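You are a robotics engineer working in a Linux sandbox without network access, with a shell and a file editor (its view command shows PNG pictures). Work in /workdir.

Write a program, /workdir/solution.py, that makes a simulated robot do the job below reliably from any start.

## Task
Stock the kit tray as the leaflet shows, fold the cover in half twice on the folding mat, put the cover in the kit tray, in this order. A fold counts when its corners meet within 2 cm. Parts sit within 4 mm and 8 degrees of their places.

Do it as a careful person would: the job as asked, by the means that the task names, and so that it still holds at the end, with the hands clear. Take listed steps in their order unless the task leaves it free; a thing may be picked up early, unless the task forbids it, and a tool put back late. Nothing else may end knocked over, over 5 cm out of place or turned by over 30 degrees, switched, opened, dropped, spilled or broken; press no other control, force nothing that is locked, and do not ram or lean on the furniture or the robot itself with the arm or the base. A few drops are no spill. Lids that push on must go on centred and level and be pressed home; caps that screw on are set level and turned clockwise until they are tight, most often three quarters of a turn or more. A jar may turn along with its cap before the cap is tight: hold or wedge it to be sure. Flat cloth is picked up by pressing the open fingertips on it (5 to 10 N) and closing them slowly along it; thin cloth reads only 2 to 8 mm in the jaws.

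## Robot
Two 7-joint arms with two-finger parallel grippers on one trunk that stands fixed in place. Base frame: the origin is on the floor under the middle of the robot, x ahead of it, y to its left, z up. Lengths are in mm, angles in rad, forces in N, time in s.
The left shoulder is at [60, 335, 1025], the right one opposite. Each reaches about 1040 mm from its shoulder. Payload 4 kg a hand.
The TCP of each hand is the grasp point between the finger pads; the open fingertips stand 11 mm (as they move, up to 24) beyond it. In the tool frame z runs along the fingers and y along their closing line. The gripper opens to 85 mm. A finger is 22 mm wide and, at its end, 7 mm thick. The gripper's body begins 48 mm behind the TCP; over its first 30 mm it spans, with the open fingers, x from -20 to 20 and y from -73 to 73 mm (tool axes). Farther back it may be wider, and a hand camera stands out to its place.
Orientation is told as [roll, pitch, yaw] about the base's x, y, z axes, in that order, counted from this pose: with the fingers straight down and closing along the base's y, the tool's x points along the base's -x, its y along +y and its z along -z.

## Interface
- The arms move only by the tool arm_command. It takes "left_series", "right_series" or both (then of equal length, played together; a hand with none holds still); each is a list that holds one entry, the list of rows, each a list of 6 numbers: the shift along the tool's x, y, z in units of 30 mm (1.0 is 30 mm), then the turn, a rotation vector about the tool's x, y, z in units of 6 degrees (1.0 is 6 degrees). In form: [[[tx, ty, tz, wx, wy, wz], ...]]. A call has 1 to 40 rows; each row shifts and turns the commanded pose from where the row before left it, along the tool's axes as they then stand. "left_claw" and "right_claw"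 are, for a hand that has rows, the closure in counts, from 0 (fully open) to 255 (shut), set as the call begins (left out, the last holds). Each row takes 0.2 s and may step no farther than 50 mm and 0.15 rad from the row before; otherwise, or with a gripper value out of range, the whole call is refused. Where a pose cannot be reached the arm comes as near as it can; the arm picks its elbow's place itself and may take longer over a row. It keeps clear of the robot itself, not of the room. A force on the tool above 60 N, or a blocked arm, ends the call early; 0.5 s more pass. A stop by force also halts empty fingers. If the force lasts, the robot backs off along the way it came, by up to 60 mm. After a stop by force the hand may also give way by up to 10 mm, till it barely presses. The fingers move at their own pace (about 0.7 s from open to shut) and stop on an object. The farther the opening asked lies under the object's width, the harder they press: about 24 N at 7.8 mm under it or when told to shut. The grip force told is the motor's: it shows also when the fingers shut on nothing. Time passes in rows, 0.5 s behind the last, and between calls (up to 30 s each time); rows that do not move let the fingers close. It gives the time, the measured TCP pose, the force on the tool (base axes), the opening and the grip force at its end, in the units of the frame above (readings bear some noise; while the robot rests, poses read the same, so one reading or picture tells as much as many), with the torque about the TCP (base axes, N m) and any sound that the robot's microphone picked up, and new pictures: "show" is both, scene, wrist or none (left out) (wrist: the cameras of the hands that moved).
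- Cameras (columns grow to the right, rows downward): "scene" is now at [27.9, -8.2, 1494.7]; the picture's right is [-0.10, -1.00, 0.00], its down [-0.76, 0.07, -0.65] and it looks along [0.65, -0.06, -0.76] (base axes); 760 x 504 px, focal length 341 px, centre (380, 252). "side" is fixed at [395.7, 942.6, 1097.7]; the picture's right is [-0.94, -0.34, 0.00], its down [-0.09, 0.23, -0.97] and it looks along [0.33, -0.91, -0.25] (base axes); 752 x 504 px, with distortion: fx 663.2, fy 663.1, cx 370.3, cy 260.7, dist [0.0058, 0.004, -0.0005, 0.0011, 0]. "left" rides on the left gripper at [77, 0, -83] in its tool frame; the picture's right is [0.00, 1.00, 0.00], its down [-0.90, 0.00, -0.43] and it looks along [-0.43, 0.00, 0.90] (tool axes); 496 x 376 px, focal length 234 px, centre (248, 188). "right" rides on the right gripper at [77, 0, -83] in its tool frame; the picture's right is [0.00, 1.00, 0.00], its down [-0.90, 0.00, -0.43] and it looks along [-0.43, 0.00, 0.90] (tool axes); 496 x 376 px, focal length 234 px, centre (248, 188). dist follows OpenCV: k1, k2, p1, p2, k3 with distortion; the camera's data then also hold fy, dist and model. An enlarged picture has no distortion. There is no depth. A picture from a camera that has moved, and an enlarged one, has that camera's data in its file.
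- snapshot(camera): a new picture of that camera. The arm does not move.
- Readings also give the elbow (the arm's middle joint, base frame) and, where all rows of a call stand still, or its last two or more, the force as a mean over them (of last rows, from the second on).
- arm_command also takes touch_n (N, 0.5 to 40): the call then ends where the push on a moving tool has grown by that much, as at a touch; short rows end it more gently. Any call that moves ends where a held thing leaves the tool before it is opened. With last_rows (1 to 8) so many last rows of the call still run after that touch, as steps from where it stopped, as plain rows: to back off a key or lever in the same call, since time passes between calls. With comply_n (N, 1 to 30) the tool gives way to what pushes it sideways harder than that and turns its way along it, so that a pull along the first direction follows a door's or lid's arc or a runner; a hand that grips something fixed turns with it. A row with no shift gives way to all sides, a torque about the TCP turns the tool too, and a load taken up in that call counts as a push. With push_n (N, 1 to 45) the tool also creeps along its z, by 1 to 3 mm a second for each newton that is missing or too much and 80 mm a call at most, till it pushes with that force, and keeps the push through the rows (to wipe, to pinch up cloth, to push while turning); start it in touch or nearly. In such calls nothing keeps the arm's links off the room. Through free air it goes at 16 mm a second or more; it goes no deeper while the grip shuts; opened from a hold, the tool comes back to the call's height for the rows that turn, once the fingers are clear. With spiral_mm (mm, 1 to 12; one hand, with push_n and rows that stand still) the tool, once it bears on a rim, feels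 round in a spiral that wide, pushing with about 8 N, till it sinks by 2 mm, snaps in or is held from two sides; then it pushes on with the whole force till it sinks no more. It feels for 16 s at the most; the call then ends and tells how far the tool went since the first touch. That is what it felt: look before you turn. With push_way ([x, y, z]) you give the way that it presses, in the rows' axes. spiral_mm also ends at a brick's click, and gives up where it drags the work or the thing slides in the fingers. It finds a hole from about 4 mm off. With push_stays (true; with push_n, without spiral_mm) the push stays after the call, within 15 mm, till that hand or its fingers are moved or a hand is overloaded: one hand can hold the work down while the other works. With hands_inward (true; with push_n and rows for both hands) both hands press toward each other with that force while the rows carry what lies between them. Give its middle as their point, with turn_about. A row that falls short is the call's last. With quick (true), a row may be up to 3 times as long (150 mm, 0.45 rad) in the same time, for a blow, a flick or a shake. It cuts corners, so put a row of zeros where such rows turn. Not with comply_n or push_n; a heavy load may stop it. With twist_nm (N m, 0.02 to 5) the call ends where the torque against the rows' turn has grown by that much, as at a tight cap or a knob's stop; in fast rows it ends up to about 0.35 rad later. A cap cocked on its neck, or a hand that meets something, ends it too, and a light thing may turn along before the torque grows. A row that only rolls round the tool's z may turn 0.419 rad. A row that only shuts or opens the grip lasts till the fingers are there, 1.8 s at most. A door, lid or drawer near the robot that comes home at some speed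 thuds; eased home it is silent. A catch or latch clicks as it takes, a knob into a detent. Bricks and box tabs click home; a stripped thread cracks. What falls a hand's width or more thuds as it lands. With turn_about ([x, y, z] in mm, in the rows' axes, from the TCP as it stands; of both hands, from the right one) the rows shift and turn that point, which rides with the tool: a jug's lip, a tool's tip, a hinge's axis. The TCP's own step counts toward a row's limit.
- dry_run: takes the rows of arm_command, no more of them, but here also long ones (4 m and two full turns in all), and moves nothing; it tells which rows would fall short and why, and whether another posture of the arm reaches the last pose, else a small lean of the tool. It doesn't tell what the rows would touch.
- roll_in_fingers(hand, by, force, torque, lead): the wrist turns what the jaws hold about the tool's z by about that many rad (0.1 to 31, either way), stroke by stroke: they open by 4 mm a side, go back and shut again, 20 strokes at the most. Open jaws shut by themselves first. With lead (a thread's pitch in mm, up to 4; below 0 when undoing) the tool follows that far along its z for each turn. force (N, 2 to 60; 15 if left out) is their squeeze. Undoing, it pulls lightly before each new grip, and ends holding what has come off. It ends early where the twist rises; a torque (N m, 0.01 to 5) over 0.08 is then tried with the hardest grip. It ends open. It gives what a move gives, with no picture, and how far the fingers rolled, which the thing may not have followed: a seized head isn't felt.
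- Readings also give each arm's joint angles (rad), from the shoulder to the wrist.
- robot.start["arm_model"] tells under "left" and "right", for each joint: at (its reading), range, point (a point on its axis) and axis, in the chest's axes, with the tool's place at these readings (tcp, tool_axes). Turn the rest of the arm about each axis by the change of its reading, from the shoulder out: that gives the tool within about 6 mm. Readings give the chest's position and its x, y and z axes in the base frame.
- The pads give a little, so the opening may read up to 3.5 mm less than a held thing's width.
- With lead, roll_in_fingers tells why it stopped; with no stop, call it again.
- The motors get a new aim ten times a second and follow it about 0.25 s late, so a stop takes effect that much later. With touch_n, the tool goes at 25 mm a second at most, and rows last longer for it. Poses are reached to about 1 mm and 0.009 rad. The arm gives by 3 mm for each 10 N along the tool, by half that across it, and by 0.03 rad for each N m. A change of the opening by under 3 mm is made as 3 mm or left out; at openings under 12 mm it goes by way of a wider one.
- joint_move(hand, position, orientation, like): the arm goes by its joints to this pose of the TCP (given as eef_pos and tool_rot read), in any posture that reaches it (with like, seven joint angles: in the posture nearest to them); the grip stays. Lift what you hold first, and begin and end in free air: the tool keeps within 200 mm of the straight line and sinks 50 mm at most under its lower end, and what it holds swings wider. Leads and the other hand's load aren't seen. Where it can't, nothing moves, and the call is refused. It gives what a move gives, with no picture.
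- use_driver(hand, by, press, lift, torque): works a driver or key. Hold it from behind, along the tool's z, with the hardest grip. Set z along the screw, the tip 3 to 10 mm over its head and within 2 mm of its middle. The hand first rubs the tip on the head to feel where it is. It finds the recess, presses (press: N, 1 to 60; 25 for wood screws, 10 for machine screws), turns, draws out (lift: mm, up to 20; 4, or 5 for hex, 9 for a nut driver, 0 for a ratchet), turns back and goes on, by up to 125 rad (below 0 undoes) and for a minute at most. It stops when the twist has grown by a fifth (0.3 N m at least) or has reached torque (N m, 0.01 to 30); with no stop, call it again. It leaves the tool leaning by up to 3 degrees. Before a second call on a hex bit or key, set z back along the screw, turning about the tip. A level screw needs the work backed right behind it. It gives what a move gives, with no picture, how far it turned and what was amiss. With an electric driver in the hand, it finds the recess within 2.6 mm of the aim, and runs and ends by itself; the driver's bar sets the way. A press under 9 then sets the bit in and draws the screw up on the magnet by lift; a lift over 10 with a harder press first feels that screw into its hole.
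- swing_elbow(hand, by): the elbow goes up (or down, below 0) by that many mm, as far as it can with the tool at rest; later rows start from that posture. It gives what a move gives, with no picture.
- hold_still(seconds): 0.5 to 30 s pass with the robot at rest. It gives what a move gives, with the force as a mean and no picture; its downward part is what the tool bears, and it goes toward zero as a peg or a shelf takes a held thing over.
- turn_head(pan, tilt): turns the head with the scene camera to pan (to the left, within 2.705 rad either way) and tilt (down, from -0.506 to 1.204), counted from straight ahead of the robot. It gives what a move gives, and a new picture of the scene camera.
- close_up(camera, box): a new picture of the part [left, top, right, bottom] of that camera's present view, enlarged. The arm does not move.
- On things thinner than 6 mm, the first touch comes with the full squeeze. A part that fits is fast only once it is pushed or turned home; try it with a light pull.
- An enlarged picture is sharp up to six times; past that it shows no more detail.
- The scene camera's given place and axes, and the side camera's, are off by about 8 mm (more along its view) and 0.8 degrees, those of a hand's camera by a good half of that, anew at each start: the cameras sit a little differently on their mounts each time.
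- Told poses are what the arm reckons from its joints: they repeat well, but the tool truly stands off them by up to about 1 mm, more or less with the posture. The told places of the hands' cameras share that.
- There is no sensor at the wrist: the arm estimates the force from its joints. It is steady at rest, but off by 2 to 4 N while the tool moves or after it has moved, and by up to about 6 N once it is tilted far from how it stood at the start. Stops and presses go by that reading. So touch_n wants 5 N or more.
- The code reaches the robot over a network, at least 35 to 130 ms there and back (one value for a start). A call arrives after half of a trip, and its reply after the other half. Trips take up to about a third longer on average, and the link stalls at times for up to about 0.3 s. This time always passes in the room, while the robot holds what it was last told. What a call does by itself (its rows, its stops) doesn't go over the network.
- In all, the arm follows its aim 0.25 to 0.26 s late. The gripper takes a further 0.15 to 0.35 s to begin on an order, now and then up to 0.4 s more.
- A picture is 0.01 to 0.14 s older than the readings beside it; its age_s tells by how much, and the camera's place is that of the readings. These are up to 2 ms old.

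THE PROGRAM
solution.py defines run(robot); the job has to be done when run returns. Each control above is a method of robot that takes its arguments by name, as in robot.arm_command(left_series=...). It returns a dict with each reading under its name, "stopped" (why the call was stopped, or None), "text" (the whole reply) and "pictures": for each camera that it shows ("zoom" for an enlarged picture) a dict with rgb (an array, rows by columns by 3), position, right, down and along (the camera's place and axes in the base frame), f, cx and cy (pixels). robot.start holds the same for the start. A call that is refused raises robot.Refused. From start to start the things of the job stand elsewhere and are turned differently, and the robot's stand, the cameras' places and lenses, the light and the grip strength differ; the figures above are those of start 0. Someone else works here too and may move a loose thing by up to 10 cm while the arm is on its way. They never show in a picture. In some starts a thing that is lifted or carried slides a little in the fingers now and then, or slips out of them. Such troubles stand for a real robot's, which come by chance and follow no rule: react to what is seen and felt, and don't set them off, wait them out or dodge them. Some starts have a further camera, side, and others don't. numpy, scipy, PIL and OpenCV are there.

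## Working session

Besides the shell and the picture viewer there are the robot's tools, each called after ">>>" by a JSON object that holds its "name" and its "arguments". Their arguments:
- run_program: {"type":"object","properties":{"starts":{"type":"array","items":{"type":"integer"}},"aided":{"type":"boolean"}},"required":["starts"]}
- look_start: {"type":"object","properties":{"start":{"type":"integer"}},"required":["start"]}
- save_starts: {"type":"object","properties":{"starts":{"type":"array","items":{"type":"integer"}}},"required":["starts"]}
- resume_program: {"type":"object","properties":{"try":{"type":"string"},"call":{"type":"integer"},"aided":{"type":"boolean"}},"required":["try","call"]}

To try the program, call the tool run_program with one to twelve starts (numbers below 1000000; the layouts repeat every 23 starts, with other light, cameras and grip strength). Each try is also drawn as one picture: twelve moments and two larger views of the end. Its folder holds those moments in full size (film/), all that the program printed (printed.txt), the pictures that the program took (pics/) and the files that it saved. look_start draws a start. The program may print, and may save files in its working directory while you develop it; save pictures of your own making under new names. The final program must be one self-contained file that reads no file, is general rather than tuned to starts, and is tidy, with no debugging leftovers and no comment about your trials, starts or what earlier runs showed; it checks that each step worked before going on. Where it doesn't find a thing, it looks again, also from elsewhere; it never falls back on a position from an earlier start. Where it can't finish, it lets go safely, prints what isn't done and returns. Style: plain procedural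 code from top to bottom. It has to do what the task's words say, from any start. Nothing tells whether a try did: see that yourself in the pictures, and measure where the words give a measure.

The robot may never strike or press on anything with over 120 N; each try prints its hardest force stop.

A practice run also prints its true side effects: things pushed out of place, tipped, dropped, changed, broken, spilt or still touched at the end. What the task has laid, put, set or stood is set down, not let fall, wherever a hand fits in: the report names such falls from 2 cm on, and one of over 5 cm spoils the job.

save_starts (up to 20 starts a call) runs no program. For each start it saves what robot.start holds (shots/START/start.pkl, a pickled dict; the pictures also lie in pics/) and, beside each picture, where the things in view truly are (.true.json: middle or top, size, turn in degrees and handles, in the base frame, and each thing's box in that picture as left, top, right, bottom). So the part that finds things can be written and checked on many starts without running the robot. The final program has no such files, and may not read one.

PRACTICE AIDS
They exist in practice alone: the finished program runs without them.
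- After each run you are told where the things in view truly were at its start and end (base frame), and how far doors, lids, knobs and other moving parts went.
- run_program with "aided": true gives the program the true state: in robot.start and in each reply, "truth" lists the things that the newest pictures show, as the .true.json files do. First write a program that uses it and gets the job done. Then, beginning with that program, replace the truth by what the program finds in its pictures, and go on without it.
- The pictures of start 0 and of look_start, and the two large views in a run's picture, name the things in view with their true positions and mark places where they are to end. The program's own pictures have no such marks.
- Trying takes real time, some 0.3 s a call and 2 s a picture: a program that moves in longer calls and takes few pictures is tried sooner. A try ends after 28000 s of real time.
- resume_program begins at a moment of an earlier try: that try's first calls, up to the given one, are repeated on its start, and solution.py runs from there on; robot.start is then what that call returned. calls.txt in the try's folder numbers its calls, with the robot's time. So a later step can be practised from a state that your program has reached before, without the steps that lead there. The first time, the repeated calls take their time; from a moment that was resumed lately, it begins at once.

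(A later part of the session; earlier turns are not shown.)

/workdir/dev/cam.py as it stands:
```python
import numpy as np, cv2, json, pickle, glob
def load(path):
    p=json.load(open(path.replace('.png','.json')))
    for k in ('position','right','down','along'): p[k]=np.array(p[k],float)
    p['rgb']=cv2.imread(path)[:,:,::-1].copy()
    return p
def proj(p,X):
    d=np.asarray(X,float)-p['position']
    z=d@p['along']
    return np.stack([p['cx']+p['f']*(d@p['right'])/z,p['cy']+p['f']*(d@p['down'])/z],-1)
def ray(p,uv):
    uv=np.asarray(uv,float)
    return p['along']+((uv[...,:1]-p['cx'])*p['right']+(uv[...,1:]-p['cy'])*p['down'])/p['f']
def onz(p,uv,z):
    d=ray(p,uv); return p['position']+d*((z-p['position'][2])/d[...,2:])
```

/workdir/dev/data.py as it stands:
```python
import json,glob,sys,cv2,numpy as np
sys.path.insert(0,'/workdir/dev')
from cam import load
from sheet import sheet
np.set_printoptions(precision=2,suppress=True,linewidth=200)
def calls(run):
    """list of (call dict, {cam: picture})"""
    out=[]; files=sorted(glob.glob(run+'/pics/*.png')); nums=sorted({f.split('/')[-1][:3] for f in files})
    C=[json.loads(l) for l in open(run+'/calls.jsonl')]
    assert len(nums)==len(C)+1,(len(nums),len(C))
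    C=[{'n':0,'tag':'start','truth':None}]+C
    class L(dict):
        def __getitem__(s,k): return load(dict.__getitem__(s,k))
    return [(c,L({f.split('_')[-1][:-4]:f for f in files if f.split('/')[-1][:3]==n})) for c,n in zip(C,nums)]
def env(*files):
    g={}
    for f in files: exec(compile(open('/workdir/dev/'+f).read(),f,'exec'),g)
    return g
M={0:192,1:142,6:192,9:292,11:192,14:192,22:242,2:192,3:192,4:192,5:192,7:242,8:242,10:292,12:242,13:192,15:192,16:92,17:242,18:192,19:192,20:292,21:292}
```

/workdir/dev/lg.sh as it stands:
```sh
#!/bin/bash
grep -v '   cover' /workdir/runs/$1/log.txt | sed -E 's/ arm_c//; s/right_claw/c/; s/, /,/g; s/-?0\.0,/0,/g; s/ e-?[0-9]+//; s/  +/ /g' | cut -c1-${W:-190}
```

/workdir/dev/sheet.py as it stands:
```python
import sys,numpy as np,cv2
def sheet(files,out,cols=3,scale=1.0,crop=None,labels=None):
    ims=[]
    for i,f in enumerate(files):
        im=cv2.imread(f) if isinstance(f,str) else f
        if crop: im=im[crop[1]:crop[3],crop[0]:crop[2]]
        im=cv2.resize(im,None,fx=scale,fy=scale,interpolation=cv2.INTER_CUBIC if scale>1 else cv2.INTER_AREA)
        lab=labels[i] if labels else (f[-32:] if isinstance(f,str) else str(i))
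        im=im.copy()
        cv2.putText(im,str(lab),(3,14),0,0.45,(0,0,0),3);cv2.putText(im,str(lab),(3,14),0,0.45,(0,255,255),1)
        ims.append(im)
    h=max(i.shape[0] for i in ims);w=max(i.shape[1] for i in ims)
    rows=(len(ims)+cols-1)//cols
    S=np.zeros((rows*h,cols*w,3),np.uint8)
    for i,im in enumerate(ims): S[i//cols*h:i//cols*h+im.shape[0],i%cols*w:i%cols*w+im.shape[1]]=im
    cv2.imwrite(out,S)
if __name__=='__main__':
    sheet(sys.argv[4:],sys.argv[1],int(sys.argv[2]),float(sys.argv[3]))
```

>>> {"name": "run_program", "arguments": {"starts": [0,1,5,6,7,9,16,21], "aided": true}}

```text
start 0: the program ran to its end; ended at 250 s after 136 calls; force stops 0; side effects: none; picture: runs/010_start0/film.png
truly, at the start (base frame, mm): thread spool middle [547.0, -353.0, 773.0], turned 141.0 degrees; webbing coil middle [675.0, -124.0, 752.0], turned -157.0 degrees; piping reel middle [575.0, -138.0, 752.0], turned -118.0 degrees; webbing coil middle [545.0, -474.0, 752.0], turned -28.0 degrees; piping reel middle [551.0, -230.0, 752.0], turned 92.0 degrees; tack box middle [592.0, -597.0, 762.0], turned 103.0 degrees; cover middle [692.0, 199.0, 764.0], its own corners [[776.0, 234.0, 743.0], [728.0, 108.0, 743.0], [747.0, 175.0, 790.0], [626.0, 341.0, 748.0]], 23% lying open; kit tray top [818.0, -348.0, 744.0], turned -90.0 degrees; kit tray middle [778.0, -348.0, 765.0], turned -90.0 degrees
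truly, at the end (base frame, mm): thread spool middle [547.0, -353.0, 773.0], turned 141.0 degrees; webbing coil middle [675.0, -124.0, 752.0], turned -157.0 degrees; piping reel middle [575.0, -138.0, 752.0], turned -118.0 degrees; webbing coil middle [545.0, -474.0, 752.0], turned -28.0 degrees; piping reel middle [551.0, -230.0, 752.0], turned 92.0 degrees; tack box middle [592.0, -597.0, 762.0], turned 103.0 degrees; cover middle [687.0, 165.0, 760.0], its own corners [[705.0, 103.0, 743.0], [658.0, 121.0, 760.0], [688.0, 72.0, 743.0], [643.0, 150.0, 744.0]], 19% lying open; folding mat top [718.0, 192.0, 742.0], turned -90.0 degrees; kit tray top [818.0, -348.0, 744.0], turned -90.0 degrees
not done the cover could not be spread out

start 1: the program ran to its end; ended at 276 s after 146 calls; force stops 0; side effects: none; picture: runs/010_start1/film.png
truly, at the start (base frame, mm): thread spool middle [567.0, -433.0, 773.0], turned 112.0 degrees; webbing coil middle [657.0, -196.0, 752.0], turned 8.0 degrees; piping reel middle [560.0, -214.0, 752.0], turned -111.0 degrees; webbing coil middle [526.0, -599.0, 752.0], turned 162.0 degrees; piping reel middle [558.0, -349.0, 752.0], turned 47.0 degrees; tack box middle [632.0, -630.0, 762.0], turned 128.0 degrees; cover middle [684.0, 142.0, 766.0], its own corners [[754.0, 195.0, 743.0], [732.0, 60.0, 743.0], [674.0, 114.0, 801.0], [604.0, 206.0, 743.0]], 20% lying open; kit tray top [818.0, -398.0, 744.0], turned -90.0 degrees; kit tray middle [778.0, -398.0, 765.0], turned -90.0 degrees
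truly, at the end (base frame, mm): thread spool middle [567.0, -433.0, 773.0], turned 112.0 degrees; webbing coil middle [657.0, -196.0, 752.0], turned 8.0 degrees; piping reel middle [560.0, -214.0, 752.0], turned -111.0 degrees; webbing coil middle [526.0, -599.0, 752.0], turned 162.0 degrees; piping reel middle [558.0, -349.0, 752.0], turned 47.0 degrees; tack box middle [632.0, -630.0, 762.0], turned 128.0 degrees; cover middle [676.0, 95.0, 760.0], its own corners [[631.0, 114.0, 743.0], [750.0, 92.0, 743.0], [662.0, 77.0, 764.0], [680.0, 51.0, 761.0]], 13% lying open; folding mat top [718.0, 142.0, 742.0], turned -90.0 degrees; kit tray top [818.0, -398.0, 744.0], turned -90.0 degrees
not done the cover could not be spread out

start 5: the program ran to its end; ended at 247 s after 137 calls; force stops 0; side effects: none; picture: runs/010_start5/film.png
truly, at the start (base frame, mm): thread spool middle [564.0, -357.0, 773.0], turned -162.0 degrees; webbing coil middle [645.0, -83.0, 753.0], turned 154.0 degrees; piping reel middle [569.0, -175.0, 752.0], turned -106.0 degrees; webbing coil middle [586.0, -555.0, 752.0], turned 106.0 degrees; piping reel middle [550.0, -273.0, 752.0], turned -70.0 degrees; tack box middle [535.0, -439.0, 762.0], turned 150.0 degrees; cover middle [679.0, 269.0, 765.0], its own corners [[768.0, 279.0, 743.0], [693.0, 167.0, 743.0], [706.0, 221.0, 779.0], [645.0, 421.0, 743.0]], 24% lying open; folding mat top [718.0, 192.0, 742.0], turned -90.0 degrees; kit tray top [818.0, -348.0, 744.0], turned -90.0 degrees; kit tray middle [778.0, -348.0, 765.0], turned -90.0 degrees
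truly, at the end (base frame, mm): thread spool middle [564.0, -357.0, 773.0], turned -162.0 degrees; webbing coil middle [645.0, -83.0, 753.0], turned 154.0 degrees; piping reel middle [569.0, -175.0, 752.0], turned -106.0 degrees; webbing coil middle [586.0, -555.0, 752.0], turned 106.0 degrees; piping reel middle [550.0, -273.0, 752.0], turned -70.0 degrees; tack box middle [535.0, -439.0, 762.0], turned 150.0 degrees; cover middle [656.0, 152.0, 744.0], its own corners [[823.0, 363.0, 757.0], [824.0, -41.0, 746.0], [479.0, -48.0, 733.0], [491.0, 298.0, 741.0]], 95% lying open; folding mat top [718.0, 192.0, 742.0], turned -90.0 degrees; kit tray top [818.0, -348.0, 744.0], turned -90.0 degrees; kit tray middle [778.0, -348.0, 765.0], turned -90.0 degrees
not done the cover could not be spread out

start 6: the program ran to its end; ended at 250 s after 136 calls; force stops 0; side effects: none; picture: runs/010_start6/film.png
truly, at the start (base frame, mm): thread spool middle [571.0, -280.0, 773.0], turned 165.0 degrees; webbing coil middle [546.0, -72.0, 754.0], turned 170.0 degrees; piping reel middle [564.0, -202.0, 752.0], turned 96.0 degrees; webbing coil middle [565.0, -393.0, 752.0], turned -99.0 degrees; piping reel middle [719.0, -145.0, 752.0], turned 79.0 degrees; tack box middle [615.0, -622.0, 762.0], turned 85.0 degrees; cover middle [666.0, 175.0, 764.0], its own corners [[763.0, 180.0, 743.0], [676.0, 77.0, 743.0], [688.0, 103.0, 776.0], [675.0, 334.0, 743.0]], 24% lying open; folding mat top [718.0, 192.0, 742.0], turned -90.0 degrees; kit tray top [818.0, -348.0, 744.0], turned -90.0 degrees; kit tray middle [778.0, -348.0, 765.0], turned -90.0 degrees
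truly, at the end (base frame, mm): thread spool middle [571.0, -280.0, 773.0], turned 165.0 degrees; webbing coil middle [546.0, -72.0, 754.0], turned 170.0 degrees; piping reel middle [564.0, -202.0, 752.0], turned 96.0 degrees; webbing coil middle [565.0, -393.0, 752.0], turned -99.0 degrees; piping reel middle [719.0, -145.0, 752.0], turned 79.0 degrees; tack box middle [615.0, -622.0, 762.0], turned 85.0 degrees; cover middle [703.0, 163.0, 759.0], its own corners [[716.0, 241.0, 743.0], [698.0, 107.0, 782.0], [724.0, 54.0, 743.0], [752.0, 95.0, 760.0]], 20% lying open; folding mat top [718.0, 192.0, 742.0], turned -90.0 degrees; kit tray top [818.0, -348.0, 744.0], turned -90.0 degrees
not done the cover could not be spread out

start 7: the program ran to its end; ended at 164 s after 108 calls; force stops 0; side effects: none; picture: runs/010_start7/film.png
truly, at the start (base frame, mm): thread spool middle [624.0, -535.0, 773.0], turned 140.0 degrees; webbing coil middle [547.0, -82.0, 752.0], turned 168.0 degrees; piping reel middle [730.0, -52.0, 752.0], turned 36.0 degrees; webbing coil middle [549.0, -569.0, 752.0], turned 12.0 degrees; piping reel middle [559.0, -190.0, 752.0], turned 18.0 degrees; tack box middle [526.0, -433.0, 762.0], turned -82.0 degrees; cover middle [698.0, 254.0, 765.0], its own corners [[785.0, 289.0, 743.0], [751.0, 159.0, 743.0], [726.0, 219.0, 788.0], [634.0, 323.0, 743.0]], 21% lying open; kit tray top [818.0, -298.0, 744.0], turned -90.0 degrees
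truly, at the end (base frame, mm): thread spool middle [624.0, -535.0, 773.0], turned 140.0 degrees; webbing coil middle [547.0, -82.0, 752.0], turned 168.0 degrees; piping reel middle [730.0, -52.0, 752.0], turned 36.0 degrees; webbing coil middle [549.0, -569.0, 752.0], turned 12.0 degrees; piping reel middle [559.0, -190.0, 752.0], turned 18.0 degrees; tack box middle [526.0, -433.0, 762.0], turned -82.0 degrees; cover middle [702.0, 190.0, 761.0], its own corners [[752.0, 200.0, 743.0], [702.0, 110.0, 744.0], [682.0, 206.0, 765.0], [704.0, 236.0, 743.0]], 14% lying open; kit tray top [818.0, -298.0, 744.0], turned -90.0 degrees; kit tray middle [778.0, -298.0, 765.0], turned -90.0 degrees
not done the cover could not be spread out

start 9: the program ran to its end; ended at 289 s after 146 calls; force stops 0; side effects: none; picture: runs/010_start9/film.png
truly, at the start (base frame, mm): thread spool middle [617.0, -517.0, 773.0], turned -146.0 degrees; webbing coil middle [641.0, -26.0, 752.0], turned 90.0 degrees; piping reel middle [550.0, -13.0, 752.0], turned -76.0 degrees; webbing coil middle [538.0, -298.0, 752.0], turned 94.0 degrees; piping reel middle [573.0, -184.0, 752.0], turned -177.0 degrees; tack box middle [629.0, -442.0, 762.0], turned -70.0 degrees; cover middle [704.0, 271.0, 765.0], its own corners [[793.0, 312.0, 743.0], [772.0, 178.0, 743.0], [733.0, 254.0, 792.0], [623.0, 354.0, 743.0]], 23% lying open; folding mat top [718.0, 292.0, 742.0], turned -90.0 degrees; kit tray top [818.0, -248.0, 744.0], turned -90.0 degrees; kit tray middle [778.0, -248.0, 765.0], turned -90.0 degrees
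truly, at the end (base frame, mm): thread spool middle [617.0, -517.0, 773.0], turned -146.0 degrees; webbing coil middle [641.0, -26.0, 752.0], turned 90.0 degrees; piping reel middle [550.0, -13.0, 752.0], turned -76.0 degrees; webbing coil middle [538.0, -298.0, 752.0], turned 94.0 degrees; piping reel middle [573.0, -184.0, 752.0], turned -177.0 degrees; tack box middle [629.0, -442.0, 762.0], turned -70.0 degrees; cover middle [748.0, 329.0, 749.0], its own corners [[751.0, 506.0, 747.0], [596.0, 297.0, 743.0], [803.0, 73.0, 750.0], [569.0, 356.0, 743.0]], 43% lying open; folding mat top [718.0, 292.0, 742.0], turned -90.0 degrees; kit tray top [818.0, -248.0, 744.0], turned -90.0 degrees; kit tray middle [778.0, -248.0, 765.0], turned -90.0 degrees; leaflet middle [1066.0, -254.0, 873.0], turned -93.0 degrees
not done the cover could not be spread out

start 16: the program ran to its end; ended at 228 s after 125 calls; force stops 0; side effects: none; picture: runs/010_start16/film.png
truly, at the start (base frame, mm): thread spool middle [566.0, -448.0, 773.0], turned 49.0 degrees; webbing coil middle [543.0, -212.0, 752.0], turned -106.0 degrees; piping reel middle [752.0, -212.0, 752.0], turned 132.0 degrees; webbing coil middle [565.0, -528.0, 752.0], turned 67.0 degrees; piping reel middle [558.0, -320.0, 752.0], turned 136.0 degrees; tack box middle [570.0, -678.0, 762.0], turned -79.0 degrees; cover middle [656.0, 75.0, 763.0], its own corners [[756.0, 109.0, 744.0], [692.0, -17.0, 743.0], [668.0, 51.0, 795.0], [538.0, 203.0, 743.0]], 29% lying open; kit tray top [818.0, -448.0, 744.0], turned -90.0 degrees; kit tray middle [778.0, -448.0, 765.0], turned -90.0 degrees
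truly, at the end (base frame, mm): thread spool middle [566.0, -448.0, 773.0], turned 49.0 degrees; webbing coil middle [543.0, -212.0, 752.0], turned -106.0 degrees; piping reel middle [744.0, -215.0, 752.0], turned 134.0 degrees; webbing coil middle [565.0, -528.0, 752.0], turned 67.0 degrees; piping reel middle [558.0, -320.0, 752.0], turned 136.0 degrees; tack box middle [570.0, -678.0, 762.0], turned -79.0 degrees; cover middle [686.0, 23.0, 757.0], its own corners [[699.0, -27.0, 743.0], [672.0, -10.0, 744.0], [676.0, 77.0, 772.0], [622.0, 69.0, 751.0]], 14% lying open; folding mat top [718.0, 92.0, 742.0], turned -90.0 degrees; kit tray top [818.0, -448.0, 744.0], turned -90.0 degrees
not done the cover could not be spread out

start 21: the program ran to its end; ended at 251 s after 138 calls; force stops 0; side effects: none; picture: runs/010_start21/film.png
truly, at the start (base frame, mm): thread spool middle [607.0, -534.0, 773.0], turned -93.0 degrees; webbing coil middle [640.0, -23.0, 752.0], turned 90.0 degrees; piping reel middle [565.0, -142.0, 752.0], turned -94.0 degrees; webbing coil middle [557.0, -305.0, 752.0], turned 178.0 degrees; piping reel middle [534.0, -221.0, 752.0], turned -144.0 degrees; tack box middle [603.0, -450.0, 762.0], turned 177.0 degrees; cover middle [674.0, 373.0, 763.0], its own corners [[758.0, 374.0, 743.0], [680.0, 270.0, 743.0], [698.0, 325.0, 791.0], [619.0, 486.0, 743.0]], 22% lying open; folding mat top [718.0, 292.0, 742.0], turned -90.0 degrees; kit tray top [818.0, -248.0, 744.0], turned -90.0 degrees
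truly, at the end (base frame, mm): thread spool middle [607.0, -534.0, 773.0], turned -93.0 degrees; webbing coil middle [640.0, -23.0, 752.0], turned 90.0 degrees; piping reel middle [565.0, -142.0, 752.0], turned -94.0 degrees; webbing coil middle [557.0, -305.0, 752.0], turned 178.0 degrees; piping reel middle [534.0, -221.0, 752.0], turned -144.0 degrees; tack box middle [603.0, -450.0, 762.0], turned 177.0 degrees; cover middle [708.0, 271.0, 743.0], its own corners [[900.0, 112.0, 757.0], [516.0, 95.0, 758.0], [503.0, 447.0, 741.0], [911.0, 442.0, 743.0]], 96% lying open; folding mat top [718.0, 292.0, 742.0], turned -90.0 degrees; kit tray top [818.0, -248.0, 744.0], turned -90.0 degrees; leaflet middle [1054.0, -235.0, 873.0], turned -91.0 degrees; kit tray middle [778.0, -248.0, 765.0], turned -90.0 degrees
not done the cover could not be spread out
```

```bash
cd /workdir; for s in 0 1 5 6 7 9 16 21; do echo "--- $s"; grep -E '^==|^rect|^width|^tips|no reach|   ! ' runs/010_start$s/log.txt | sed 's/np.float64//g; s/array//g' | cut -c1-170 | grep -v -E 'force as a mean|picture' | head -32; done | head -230
```

```text
--- 0
== spread 0
rect [697.86 230.33   0.7 ] [195.47 258.26] gap 66.3 area 0.271
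width 521.9860620660266
== spread 1
rect [706.67 166.35  -0.03] [283.77 525.53] gap 192.5 area 0.661
tips [([825, -103], (1.1)), ([851, 413], (1.8)), ([820, 425], (2.1)), ([613, 217], 3), ([562, 122], (0.2))] best 2.3 [([820.47, 425.58]), ([562.2 , 122.92])]
   ! stopped in row 11 (left hand): the force on the tool changed by as much as was asked; the commanded pose now lies on the row's line, as far along as the tool got
width 385.173326586803
== spread 2
rect [662.52 155.2   -0.01] [366.84 413.09] gap 28.1 area 1.139
tips [([490, -49], (0.4)), ([820, -39], (2.3)), ([842, -15], (2.2)), ([831, 359], (1.2)), ([483, 362], (0.1))] best 1.7 [([483.8 , 362.74]), ([490.71, -49.51])]
== spread 3
rect [704.85 173.66   0.15] [224.17 184.11] gap 64.0 area 0.219
   ! stopped in row 17 (left hand): the force on the tool changed by as much as was asked; the commanded pose now lies on the row's line, as far along as the tool got
width 442.98206853096536
== spread 4
rect [757.52 177.01  -0.27] [288.81 441.82] gap 115.0 area 0.729
tips [([570, 34], (0.3)), ([782, -56], 3), ([842, -62], (0.9)), ([837, 379], (0.9)), ([678, 427], (0.5))] best 1.8 [([678.99, 427.15]), ([570.83,  34.12])]
   ! stopped in row 10 (right hand): the force on the tool changed by as much as was asked; the commanded pose now lies on the row's line, as far along as the tool got
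width 382.8120696068349
== spread 5
rect [659.13 165.72   0.01] [361.58 415.46] gap 20.0 area 1.133
tips [([491, -41], (0.4)), ([830, -40], (0.8)), ([815, 374], (1.4)), ([484, 372], (0.2))] best 2.2 [([484.97, 372.28]), ([491.23, -41.21])]
--- 1
== spread 0
rect [693.8  134.95   0.49] [192.45 218.83] gap 55.1 area 0.235
   ! stopped in row 16 (right hand): the force on the tool changed by as much as was asked; the commanded pose now lies on the row's line, as far along as the tool got
width 420.18808066764365
== spread 1
rect [757.91 132.13  -0.32] [287.2  416.21] gap 137.5 area 0.650
tips [([557, -20], (0.3)), ([821, -104], 3), ([840, -72], 3), ([817, 318], (2.7)), ([710, 368], (0.2))] best 2.3 [([710.4 , 368.76]), ([557.8 , -20.79])]
   ! stopped in row 10 (left hand): the force on the tool changed by as much as was asked; the commanded pose now lies on the row's line, as far along as the tool got
width 380.25450561772556
== spread 2
rect [672.72 104.7   -0.03] [365.51 415.92] gap 14.5 area 1.125
tips [([495, -97], (0.6)), ([845, -107], (0.4)), ([853, 305], (2.5)), ([507, 317], (0.3))] best 2.5 [([507.76, 317.76]), ([495.59, -97.09])]
== spread 3
rect [706.53  84.61   0.13] [181.56 190.11] gap 52.7 area 0.205
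   ! stopped in row 16 (left hand): the force on the tool changed by as much as was asked; the commanded pose now lies on the row's line, as far along as the tool got
width 370.2385749240242
== spread 4
rect [730.23 106.89   0.04] [246.16 408.75] gap 149.8 area 0.430
tips [([859, -71], (1.7)), ([829, 314], 3), ([741, 258], (1.9)), ([605, 124], (0.3))] best 4.5 [([829.37, 314.94]), ([605.46, 124.46])]
   ! stopped in row 15 (left hand): the force on the tool changed by as much as was asked; the commanded pose now lies on the row's line, as far along as the tool got
width 307.4086653030045
== spread 5
rect [766.66  97.87  -0.01] [335.45 320.99] gap 162.5 area 0.522
tips [([601, -57], (0.7)), ([917, -60], (0.3)), ([935, 251], 3), ([601, 57], (1.8))] best 5.5 [([935.31, 251.43]), ([601.27,  57.52])]
--- 5
== spread 0
rect [674.23 274.71  -0.43] [229.14 238.6 ] gap 81.0 area 0.286
   ! stopped in row 20 (right hand): the force on the tool changed by as much as was asked; the commanded pose now lies on the row's line, as far along as the tool got
width 476.3424162194149
== spread 1
rect [797.6  113.37   0.67] [405.26 352.91] gap 211.9 area 0.729
tips [([763, -134], (0.5)), ([873, 342], (2.1)), ([530, 124], (0.2))] best 3.7 [([530.35, 124.69]), ([ 763.29, -134.38])]
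== spread 2
rect [711.73 149.96   0.12] [244.8  156.05] gap 56.0 area 0.223
   ! stopped in row 17 (left hand): the force on the tool changed by as much as was asked; the commanded pose now lies on the row's line, as far along as the tool got
width 390.41107405173574
== spread 3
rect [779.11 203.56  -0.6 ] [352.22 360.82] gap 195.7 area 0.654
tips [([535, 152], (0.2)), ([837, -21], (1.9)), ([844, 362], (2.5)), ([724, 418], (1.1))] best 2.8 [([724.15, 418.67]), ([535.07, 152.4 ])]
   ! stopped in row 10 (left hand): the force on the tool changed by as much as was asked; the commanded pose now lies on the row's line, as far along as the tool got
width 297.37860422395
== spread 4
rect [738.78 206.27  -0.01] [348.47 414.92] gap 65.4 area 1.025
tips [([567, 13], (1.8)), ([896, 2], (1.7)), ([912, 303], (2.3)), ([843, 402], (1.6)), ([579, 415], (0.6))] best 3.1 [([579.62, 415.72]), ([567.98,  13.62])]
   ! stopped in row 9 (right hand): the force on the tool changed by as much as was asked; the commanded pose now lies on the row's line, as far along as the tool got
width 378.7363318183358
== spread 5
rect [659.11 156.3    0.  ] [366.39 415.01] gap 21.2 area 1.138
tips [([483, -51], (0.4)), ([821, -44], (1.1)), ([838, 362], (0.3)), ([481, 363], (0.4))] best 2.2 [([481.82, 363.21]), ([483.84, -51.59])]
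   ! left hand out of reach, approached as far as the arm can: row 7 (row 7: the arm would meet the other arm; short by 9.0 mm and 0.017 rad)
   ! left hand out of reach, approached as far as the arm can: row 1 (row 1: the arm would meet the other arm; short by 13.0 mm and 0.0 rad)
--- 6
== spread 0
rect [672.43 180.46   0.76] [210.62 237.2 ] gap 54.9 area 0.295
width 517.8330968340504
== spread 1
rect [721.56 146.61  -0.03] [273.92 517.13] gap 174.7 area 0.623
tips [([581, 109], (0.3)), ([845, -114], 3), ([856, 400], 3), ([607, 189], (2.4))] best 2.3 [([856.16, 400.1 ]), ([581.26, 109.48])]
   ! stopped in row 13 (left hand): the force on the tool changed by as much as was asked; the commanded pose now lies on the row's line, as far along as the tool got
width 401.1502291632143
== spread 2
rect [665.97 165.26  -0.06] [337.21 419.41] gap 11.2 area 1.049
tips [([492, -31], (0.7)), ([821, -55], (0.9)), ([846, 363], (1.9)), ([521, 382], (0.1))] best 2.5 [([521.33, 382.4 ]), ([492.18, -31.14])]
   ! stopped in row 10 (right hand): the force on the tool changed by as much as was asked; the commanded pose now lies on the row's line, as far along as the tool got
width 385.81064731529636
== spread 3
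rect [665.12 158.17   0.  ] [366.66 416.81] gap 20.7 area 1.125
tips [([491, -50], (0.2)), ([828, -48], (0.2)), ([846, 362], (0.6)), ([502, 367], (0.9))] best 3.8 [([502.89, 367.03]), ([491.98, -50.95])]
== spread 4
rect [688.26  82.28  -0.67] [211.14 199.25] gap 79.7 area 0.229
   ! stopped in row 22 (right hand): the force on the tool changed by as much as was asked; the commanded pose now lies on the row's line, as far along as the tool got
width 489.48308901743616
== spread 5
rect [717.27 190.68  -0.02] [271.25 531.49] gap 170.0 area 0.642
tips [([837, -77], 3), ([844, 409], (2.7)), ([772, 456], (0.4)), ([654, 266], 3), ([580, 129], (0.6))] best 2.3 [([772.86, 456.93]), ([580.7 , 129.69])]
--- 7
== spread 0
rect [713.95 262.8   -0.72] [221.76 204.05] gap 59.5 area 0.261
== spread 1
rect [703.65 254.71   0.59] [210.06 214.57] gap 48.3 area 0.263
== spread 2
rect [710.9  190.8   -0.65] [196.84 154.49] gap 56.2 area 0.176
== spread 3
rect [710.95 191.15  -0.67] [197.59 153.89] gap 56.7 area 0.176
== spread 4
rect [710.81 191.57  -0.69] [196.96 153.71] gap 57.2 area 0.175
== spread 5
rect [710.75 191.48  -0.68] [197.12 154.17] gap 57.2 area 0.176
--- 9
== spread 0
rect [717.03 275.47  -0.03] [243.47 201.38] gap 55.1 area 0.286
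== spread 1
rect [703.23 241.62   0.74] [185.53 166.42] gap 50.0 area 0.164
   ! stopped in row 13 (left hand): the force on the tool changed by as much as was asked; the commanded pose now lies on the row's line, as far along as the tool got
width 192.42783333433547
== spread 2
rect [843.6  305.07   0.73] [191.11 315.74] gap 95.9 area 0.291
tips [([842, 162], (2.0)), ([918, 160], (1.9)), ([926, 331], 3), ([911, 372], (2.9)), ([764, 443], (1.4)), ([718, 388], (3.0))] best 7 []
   ! stopped in row 18 (left hand): the force on the tool changed by as much as was asked; the commanded pose now lies on the row's line, as far along as the tool got
width 486.6183242974078
== spread 3
rect [728.92 230.92   0.03] [233.29 504.72] gap 160.7 area 0.489
tips [([787, -19], (1.2)), ([840, 389], 3), ([821, 486], 3), ([609, 245], (0.5))] best 3.4 [([821.9 , 486.46]), ([609.63, 245.35])]
== spread 4
rect [679.41 203.46  -0.21] [159.89 175.16] gap 40.4 area 0.163
== spread 5
rect [686.18 226.58   0.54] [178.61 182.18] gap 53.3 area 0.185
   ! stopped in row 24 (right hand): the force on the tool changed by as much as was asked; the commanded pose now lies on the row's line, as far along as the tool got
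width 420.0392684279013
--- 16
== spread 0
rect [650.95  86.25  -0.07] [260.21 216.13] gap 64.1 area 0.350
== spread 1
rect [651.09  85.98  -0.07] [260.35 215.57] gap 64.0 area 0.355
   ! stopped in row 19 (left hand): the force on the tool changed by as much as was asked; the commanded pose now lies on the row's line, as far along as the tool got
width 515.3287011423328
== spread 2
rect [730.37  74.61   0.07] [274.98 482.46] gap 160.5 area 0.587
tips [([595, 48], (1.0)), ([881, -145], (2.9)), ([845, 315], 3), ([597, 116], (1.6))] best 4.3 [([845.99, 315.56]), ([597.66, 116.49])]
   ! stopped in row 10 (left hand): the force on the tool changed by as much as was asked; the commanded pose now lies on the row's line, as far along as the tool got
width 293.11840941730475
== spread 3
rect [729.86  87.25  -0.15] [415.46 305.88] gap 56.9 area 0.824
tips [([502, -31], (0.3)), ([910, -93], (1.4)), ([946, 206], (2.7)), ([558, 214], (0.7))] best 7 []
   ! stopped in row 18 (left hand): the held thing left the tool; the commanded pose is now the measured one
== spread 4
rect [ 646.03 -121.61    0.  ] [233.93 334.91] gap 139.2 area 0.353
== spread 5
rect [699.12  28.62  -0.67] [167.58 176.71] gap 54.7 area 0.172
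--- 21
== spread 0
rect [680.8  390.58  -0.06] [196.08 251.32] gap 52.8 area 0.277
   ! stopped in row 26 (left hand): the force on the tool changed by as much as was asked; the commanded pose now lies on the row's line, as far along as the tool got
width 484.16560989082853
== spread 1
rect [806.88 305.76  -0.68] [403.94 357.2 ] gap 241.6 area 0.655
tips [([540, 295], (0.2)), ([867, 54], (2.1)), ([819, 519], (2.8)), ([763, 561], (1.5))] best 4.0 [([540.49, 295.41]), ([867.08,  54.24])]
   ! stopped in row 10 (right hand): the force on the tool changed by as much as was asked; the commanded pose now lies on the row's line, as far along as the tool got
width 382.6725349857779
== spread 2
rect [677.91 259.     0.08] [372.23 414.55] gap 18.4 area 1.091
tips [([529, 38], (0.2)), ([877, 85], 3), ([847, 467], (0.6)), ([488, 450], (0.7))] best 3.0 [([488.52, 450.52]), ([529.05,  38.34])]
   ! stopped in row 9 (left hand): the force on the tool changed by as much as was asked; the commanded pose now lies on the row's line, as far along as the tool got
width 385.47698295807595
== spread 3
rect [661.2  270.14  -0.01] [365.66 414.39] gap 13.6 area 1.145
tips [([489, 66], (0.9)), ([840, 59], (0.8)), ([840, 470], (1.0)), ([489, 479], (0.4))] best 2.6 [([489.51, 479.95]), ([489.24,  66.52])]
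== spread 4
rect [678.23 264.08  -0.58] [227.84 184.36] gap 57.0 area 0.242
   ! stopped in row 23 (right hand): the force on the tool changed by as much as was asked; the commanded pose now lies on the row's line, as far along as the tool got
width 477.0960411146036
== spread 5
rect [813.45 263.48  -0.78] [344.28 372.49] gap 229.1 area 0.560
tips [([575, 239], (0.9)), ([813, 19], (1.7)), ([844, 55], (2.9)), ([849, 489], (1.7))] best 4.2 [([575.74, 239.82]), ([813.26,  19.82])]
   ! stopped in row 10 (left hand): the force on the tool changed by as much as was asked; the commanded pose now lies on the row's line, as far along as the tool got
width 301.0753263357016
```

```bash
cd /workdir && grep -h "'name': 'cover'" runs/010_start{0,5}/log.txt | cut -c1-500; cat > dev/t_sheet.py <<'EOF'
# usage: t_sheet.py run cam tagprefix cols scale [n0 n1]
from data import *
runs=sys.argv[1].split(','); cam=sys.argv[2].split(','); pre=sys.argv[3]; cols=int(sys.argv[4]); sc=float(sys.argv[5])
n0,n1=(int(sys.argv[6]),int(sys.argv[7])) if len(sys.argv)>6 else (0,9999)
F=[];L=[]
for r in runs:
    for c,p in calls('/workdir/runs/'+r):
        if c['tag'] and c['tag'].startswith(pre) and n0<=c['n']<=n1:
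            for k in cam:
                if k in p: F.append(dict.__getitem__(p,k)); L.append('%s #%d %s %s'%(r[9:],c['n'],k[0],c['tag']))
print(len(F)); sheet(F,'/tmp/a.png',cols,sc,labels=L)
EOF
cd dev; python3 t_sheet.py 010_start0,010_start21,010_start6 zoom spread 6 0.4; cd ..; dev/lg.sh 010_start0 | sed -n '/== spread 2/,/== spread 3/p' | head -30; grep -B1 -A0 '== spread [23]' runs/010_start{0,1,21}/log.txt -h | head -20
```

```text
{'name': 'cover', 'centre': [692.0, 199.0, 764.0], 'corners': [[626.0, 341.0, 748.0], [568.0, 246.0, 755.0], [699.0, 84.0, 743.0], [777.0, 159.0, 771.0]], 'top_z': 803.0, 'own_corners': [[776.0, 234.0, 743.0], [728.0, 108.0, 743.0], [747.0, 175.0, 790.0], [626.0, 341.0, 748.0]], 'lies_open': 0.23}
{'name': 'cover', 'centre': [679.0, 269.0, 765.0], 'corners': [[645.0, 421.0, 743.0], [573.0, 264.0, 763.0], [670.0, 152.0, 748.0], [765.0, 327.0, 749.0]], 'top_z': 810.0, 'own_corners': [[768.0, 279.0, 743.0], [693.0, 167.0, 743.0], [706.0, 221.0, 779.0], [645.0, 421.0, 743.0]], 'lies_open': 0.24}
40
== spread 2
#61 107.2 14 left_claw=147 c=147 |l [429.6,599.8,1002.2] r[0,0,3.14] F[0.3,-0.5,-1.2] w36.5 |r [430.5,-301.2,1000.8] r[-0.01,0,-3.14] F[-0.3,1.1,-0.7] w35.8 e-357
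#62 close camera=scene box=[239,177,476,338]
rect [662.52 155.2 -0.01] [366.84 413.09] gap 28.1 area 1.139
tips [([490,-49],np.float64(0.4)),([820,-39],np.float64(2.3)),([842,-15],np.float64(2.2)),([831,359],np.float64(1.2)),([483,362],np.float64(0.1))] best 1.7 [array([483.8 ,362.74]),array([490
#63 110.9 14 left_claw=147 c=147 |l [492.9,349.2,770.1] r[0.01,-0.01,1.59] F[0.7,-0.3,-1.4] w36.5 |r [500.2,-36.8,770.1] r[0,0,1.58] F[1.0,0.9,-0.3] w35.8 e-163
#64 111.9 2 push_n=7 |l [494.9,350,766.0] r[0,-0.01,1.59] F[0.2,-0.1,5.2] w37.1
#65 114.1 4 push_n=7 left_claw=255 |l [493.7,349.6,765.6] r[0,-0.01,1.59] F[-2.0,-0.8,6.9] w0.0
#67 115.2 2 push_n=7 |r [500.3,-37.0,766.1] r[0,0,1.58] F[-0.7,0.8,3.1] w35.8
#68 117.4 4 push_n=7 c=255 |r [502.8,-36.5,767.1] r[-0.01,0,1.58] F[0.8,0.6,7.6] w2.6
#70 120.0 4 left_claw=147 |l [493.8,349.6,766.2] r[0,-0.01,1.59] F[-0.8,-0.1,2.3] w36.5
#72 122.0 3 |l [493.3,349.9,852.8] r[0,0,1.59] F[-0.7,-0.3,-1.0] w35.8
#73 125.0 12 |l [429.9,601.0,999.6] r[0,0,-3.14] F[-0.2,-0.1,-1.0] w35.8
#74 131.1 27 |r [672.8,129.5,782.6] r[-0.14,-0.11,1.59] F[0,0.6,0.3] w2.6
#75 133.2 4 c=147 |r [672.2,128.8,779.7] r[-0.14,-0.1,1.59] F[0.4,-0.1,-0.4] w36.5
#77 134.3 2 |r [671.2,128.7,856.6] r[-0.16,-0.11,1.6] F[-0.1,0.5,-1.8] w36.5
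== spread 3
      cover [[485, 363, 741], [493, -49, 741], [798, -33, 764], [821, 354, 759]] 0.97 764.0
== spread 2
--
      cover [[703, 108, 743], [660, 118, 760], [686, 78, 743], [626, 147, 744]] 0.18 804.0
== spread 3
--
      cover [[850, 305, 750], [835, -103, 760], [497, -95, 749], [509, 319, 743]] 0.97 760.0
== spread 2
--
      cover [[666, 79, 744], [664, 53, 753], [682, 60, 855], [637, 114, 743]] 0.17 857.0
== spread 3
--
      cover [[834, 467, 757], [833, 80, 782], [527, 39, 742], [488, 451, 746]] 0.93 782.0
== spread 2
--
      cover [[490, 479, 741], [491, 67, 741], [827, 61, 756], [830, 468, 757]] 0.96 758.0
== spread 3
```

View /tmp/a.png

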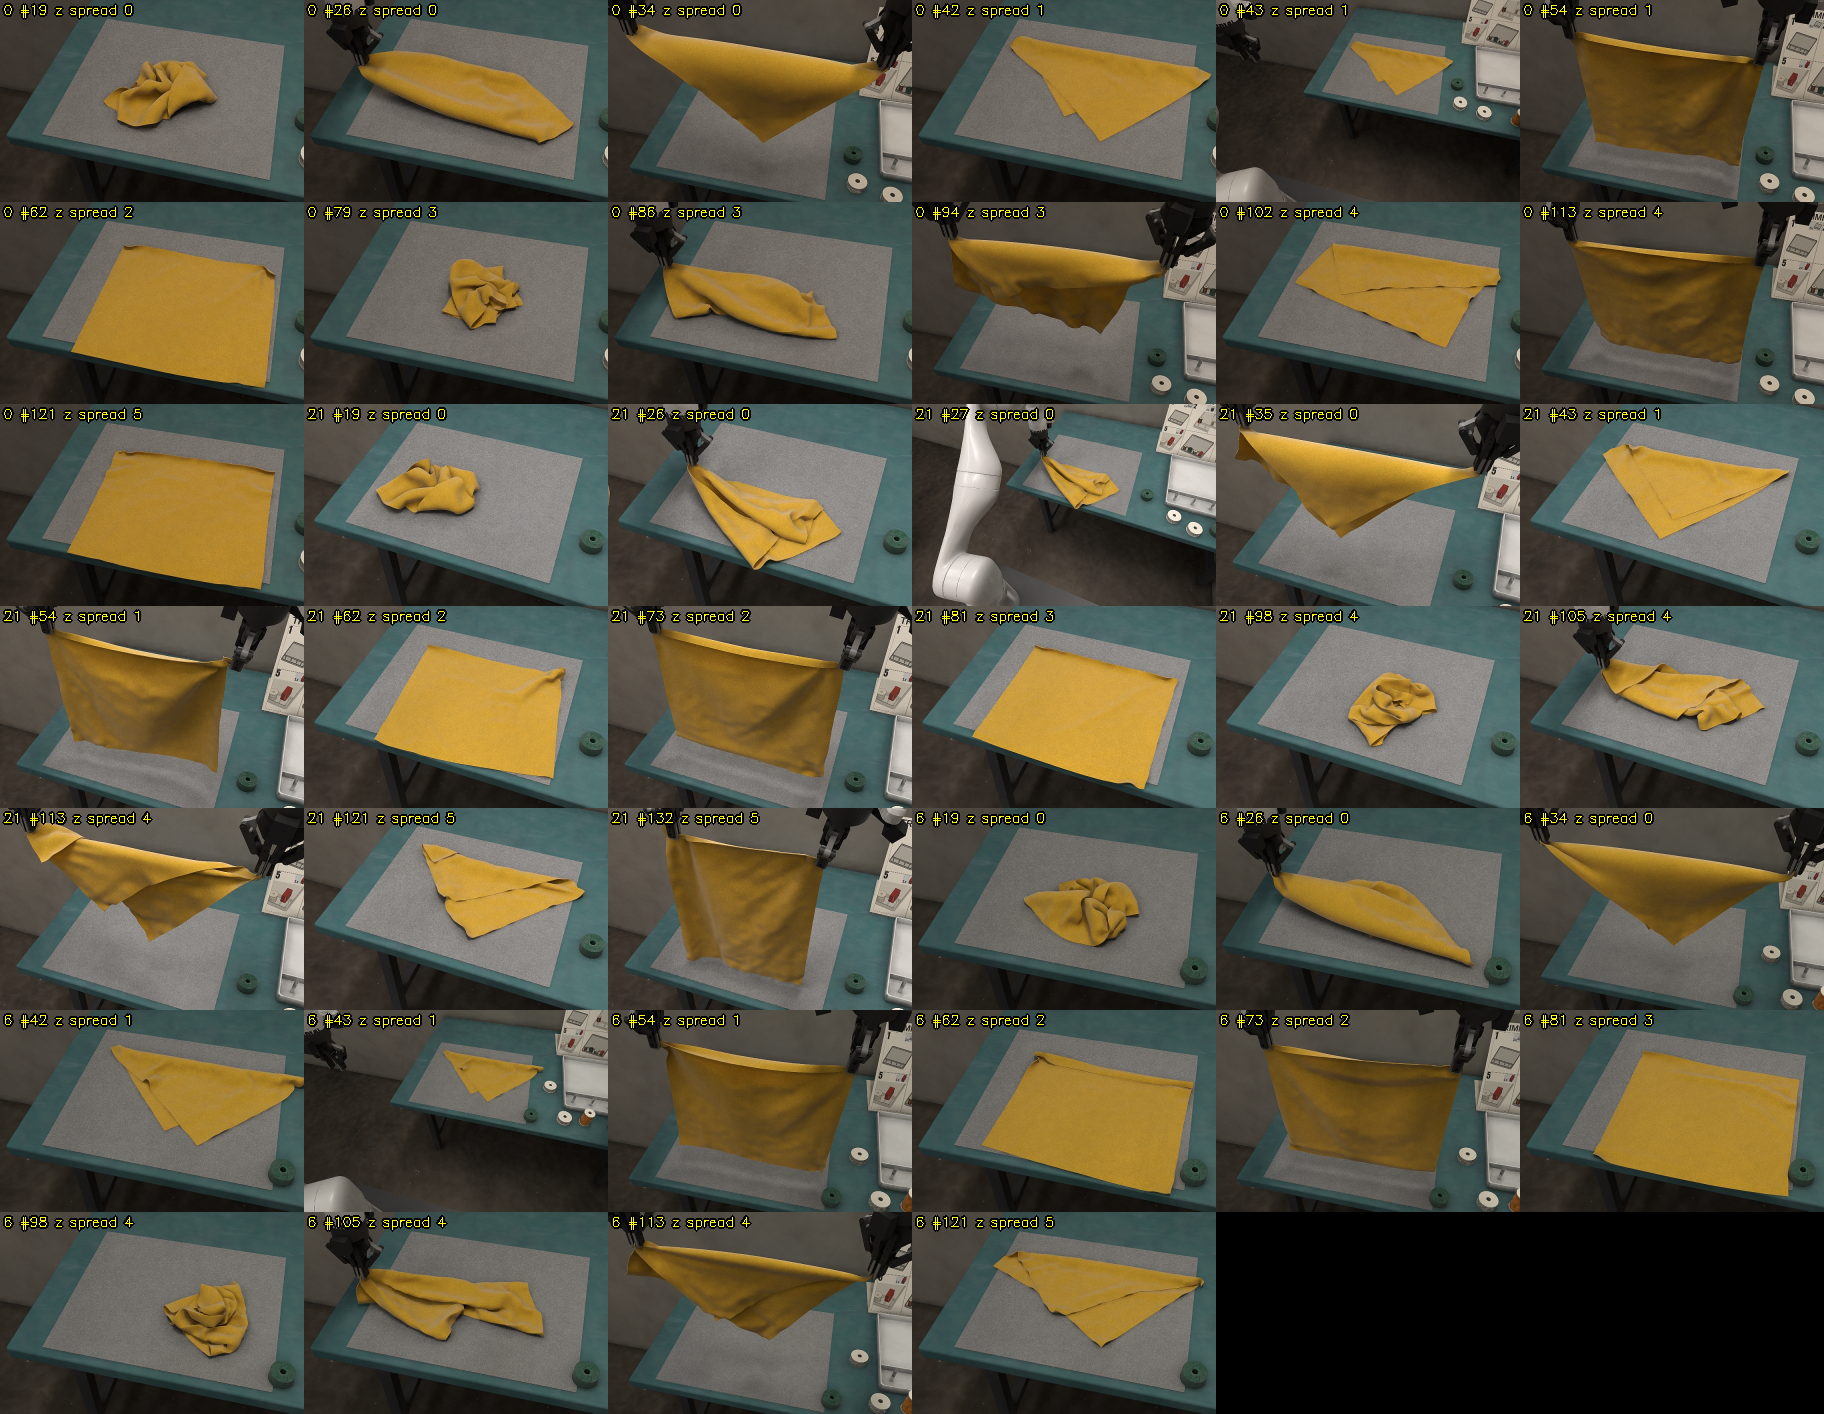

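```bash
cd /workdir/dev && cat > t_pick.py <<'EOF'
# usage: t_pick.py cols scale run:n:cam ...
from data import *
F=[];L=[];cache={}
for a in sys.argv[3:]:
    r,ns,cam=a.split(':')
    if r not in cache: cache[r]={c['n']:(c,p) for c,p in calls('/workdir/runs/'+r)}
    lo,hi=(map(int,ns.split('-')) if '-' in ns else (int(ns),int(ns)))
    for n in range(lo,hi+1):
        if n in cache[r]:
            c,p=cache[r][n]
            for k in p:
                if k[0] in cam: F.append(dict.__getitem__(p,k)); L.append('%s #%d %s %s'%(r[9:],n,k[0],c['tag']))
print(len(F)); sheet(F,'/tmp/a.png',int(sys.argv[1]),float(sys.argv[2]),labels=L)
EOF
python3 t_pick.py 4 1.0 010_start21:64-79:lr; cp /tmp/a.png /tmp/b.png; python3 t_pick.py 2 1.0 010_start21:73-81:z 010_start6:73-81:z; cd ..; sed -n '/== spread 2/,/== spread 3/p' runs/010_start21/log.txt | cut -c1-220
```

```text
4
4
== spread 2
#61 108.3 arm_c 15 left_claw=147 right_claw=147 |l [429.8, 601.3, 1002.0] r[0.0, 0.0, 3.14] F[0.6, -2.2, 0.3] w36.4 e411 |r [428.2, -299.5, 1000.1] r[-0.0, 0.0, 3.14] F[-0.5, -0.4, 1.3] w36.4 e-345
      cover [[834, 467, 757], [833, 79, 781], [527, 39, 742], [488, 451, 746]] 0.93 781.0
#62  close camera=scene box=[239, 162, 510, 350]
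rect [677.91 259.     0.08] [372.23 414.55] gap 18.4 area 1.091
tips [([529, 38], np.float64(0.2)), ([877, 85], 3), ([847, 467], np.float64(0.6)), ([488, 450], np.float64(0.7))] best 3.0 [array([488.52, 450.52]), array([529.05,  38.34])]
#63 111.8 arm_c 14 left_claw=147 right_claw=147 |l [497.0, 437.5, 772.2] r[0.0, -0.0, 1.6] F[0.1, -2.1, -0.1] w36.4 e431 |r [536.6, 53.6, 773.4] r[-0.0, 0.0, 1.67] F[-1.0, -1.5, 1.3] w36.4 e-90
      cover [[834, 467, 757], [833, 80, 782], [527, 39, 742], [488, 451, 746]] 0.93 782.0
#64 112.8 arm_c 2 push_n=7 |l [497.0, 437.4, 766.4] r[0.0, -0.0, 1.6] F[1.3, -0.8, 2.1] w36.7 e432
      cover [[834, 467, 757], [833, 80, 782], [527, 39, 742], [488, 451, 749]] 0.93 782.0
#65 115.0 arm_c 4 push_n=7 left_claw=255 |l [497.1, 437.3, 766.8] r[0.0, -0.0, 1.6] F[-0.1, -0.5, 6.0] w2.5 e432
      cover [[816, 478, 756], [854, 85, 771], [527, 39, 742], [496, 451, 743]] 0.94 771.0
#67 116.0 arm_c 2 push_n=7 |r [536.4, 53.5, 767.8] r[-0.0, 0.0, 1.67] F[-1.8, 0.4, 0.2] w36.4 e-90
#68 118.2 arm_c 4 push_n=7 right_claw=255 |r [537.4, 54.4, 772.0] r[-0.01, -0.0, 1.67] F[0.9, -0.8, 6.8] w2.2 e-91
      cover [[816, 478, 756], [858, 80, 759], [538, 44, 745], [496, 451, 743]] 0.93 759.0
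#70 121.4 arm_c 13 |l [566.9, 439.5, 1165.3] r[-0.05, -0.01, 1.57] F[0.3, -1.8, -0.8] w2.5 e400 |r [565.2, 80.3, 1162.2] r[-0.21, -0.17, 1.59] F[-1.1, -0.2, -0.3] w2.2 e-147
      cover [[625, 473, 824], [605, 65, 819], [571, 75, 1135], [568, 453, 1141]] 0.18 1155.0
#71 123.9 arm_c 29 touch_n=5 |l [567.9, 458.3, 1166.5] r[-0.06, -0.01, 1.56] F[1.1, -3.4, 0.0] w2.5 e408 |r [564.8, 61.2, 1162.8] r[-0.19, -0.16, 1.59] F[-0.8, 1.8, 0.1] w2.2 e-155
   ! stopped in row 9 (left hand): the force on the tool changed by as much as was asked; the commanded pose now lies on the row's line, as far along as the tool got
      cover [[586, 471, 819], [581, 63, 815], [570, 55, 1135], [569, 471, 1143]] 0.05 1156.0
width 385.47698295807595
#72 125.1 arm_c 3 |l [567.2, 455.7, 1168.5] r[-0.06, -0.02, 1.58] F[1.2, -1.7, 0.4] w2.5 e406 |r [564.2, 64.6, 1168.8] r[-0.21, -0.16, 1.58] F[0.0, -0.5, 0.2] w2.2 e-153
      cover [[582, 470, 821], [573, 60, 821], [569, 58, 1141], [568, 469, 1145]] 0.07 1158.0
#73  close camera=scene box=[224, 95, 565, 318]
      cover [[583, 470, 821], [572, 60, 821], [569, 58, 1141], [568, 469, 1145]] 0.07 1158.0
#74 131.4 arm_c 27 |l [785.5, 453.5, 787.9] r[-0.06, -0.02, 1.57] F[-0.7, -1.0, -1.1] w2.5 e414 |r [780.1, 64.9, 786.7] r[-0.32, -0.17, 1.6] F[-0.7, 1.3, 1.6] w2.2 e-126
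      cover [[480, 484, 731], [476, 74, 721], [789, 60, 760], [787, 467, 764]] 0.89 778.0
#75 132.7 arm_c 3 |l [809.8, 454.7, 772.5] r[-0.14, -0.01, 1.57] F[1.8, -2.4, -0.5] w2.5 e416 |r [804.0, 64.6, 770.5] r[-0.38, -0.2, 1.61] F[1.4, -0.5, 0.0] w2.2 e-130
      cover [[490, 479, 741], [491, 67, 741], [814, 60, 744], [813, 468, 749]] 0.93 762.0
#76 134.7 arm_c 4 left_claw=147 right_claw=147 |l [809.7, 454.9, 772.8] r[-0.14, -0.01, 1.57] F[1.9, -1.8, -1.0] w36.4 e416 |r [804.8, 64.9, 772.6] r[-0.37, -0.2, 1.61] F[0.8, -0.4, 2.9] w36.0 e-129
      cover [[490, 479, 741], [491, 67, 741], [811, 61, 755], [830, 468, 757]] 0.96 758.0
#79 136.9 arm_c 3 |l [809.1, 453.6, 858.0] r[-0.18, -0.03, 1.57] F[0.8, -1.1, -2.6] w36.4 e412 |r [803.8, 64.8, 852.4] r[-0.39, -0.2, 1.61] F[-0.9, -1.9, 1.0] w35.6 e-135
      cover [[490, 479, 741], [491, 67, 741], [827, 61, 756], [830, 468, 757]] 0.96 758.0
== spread 3
```

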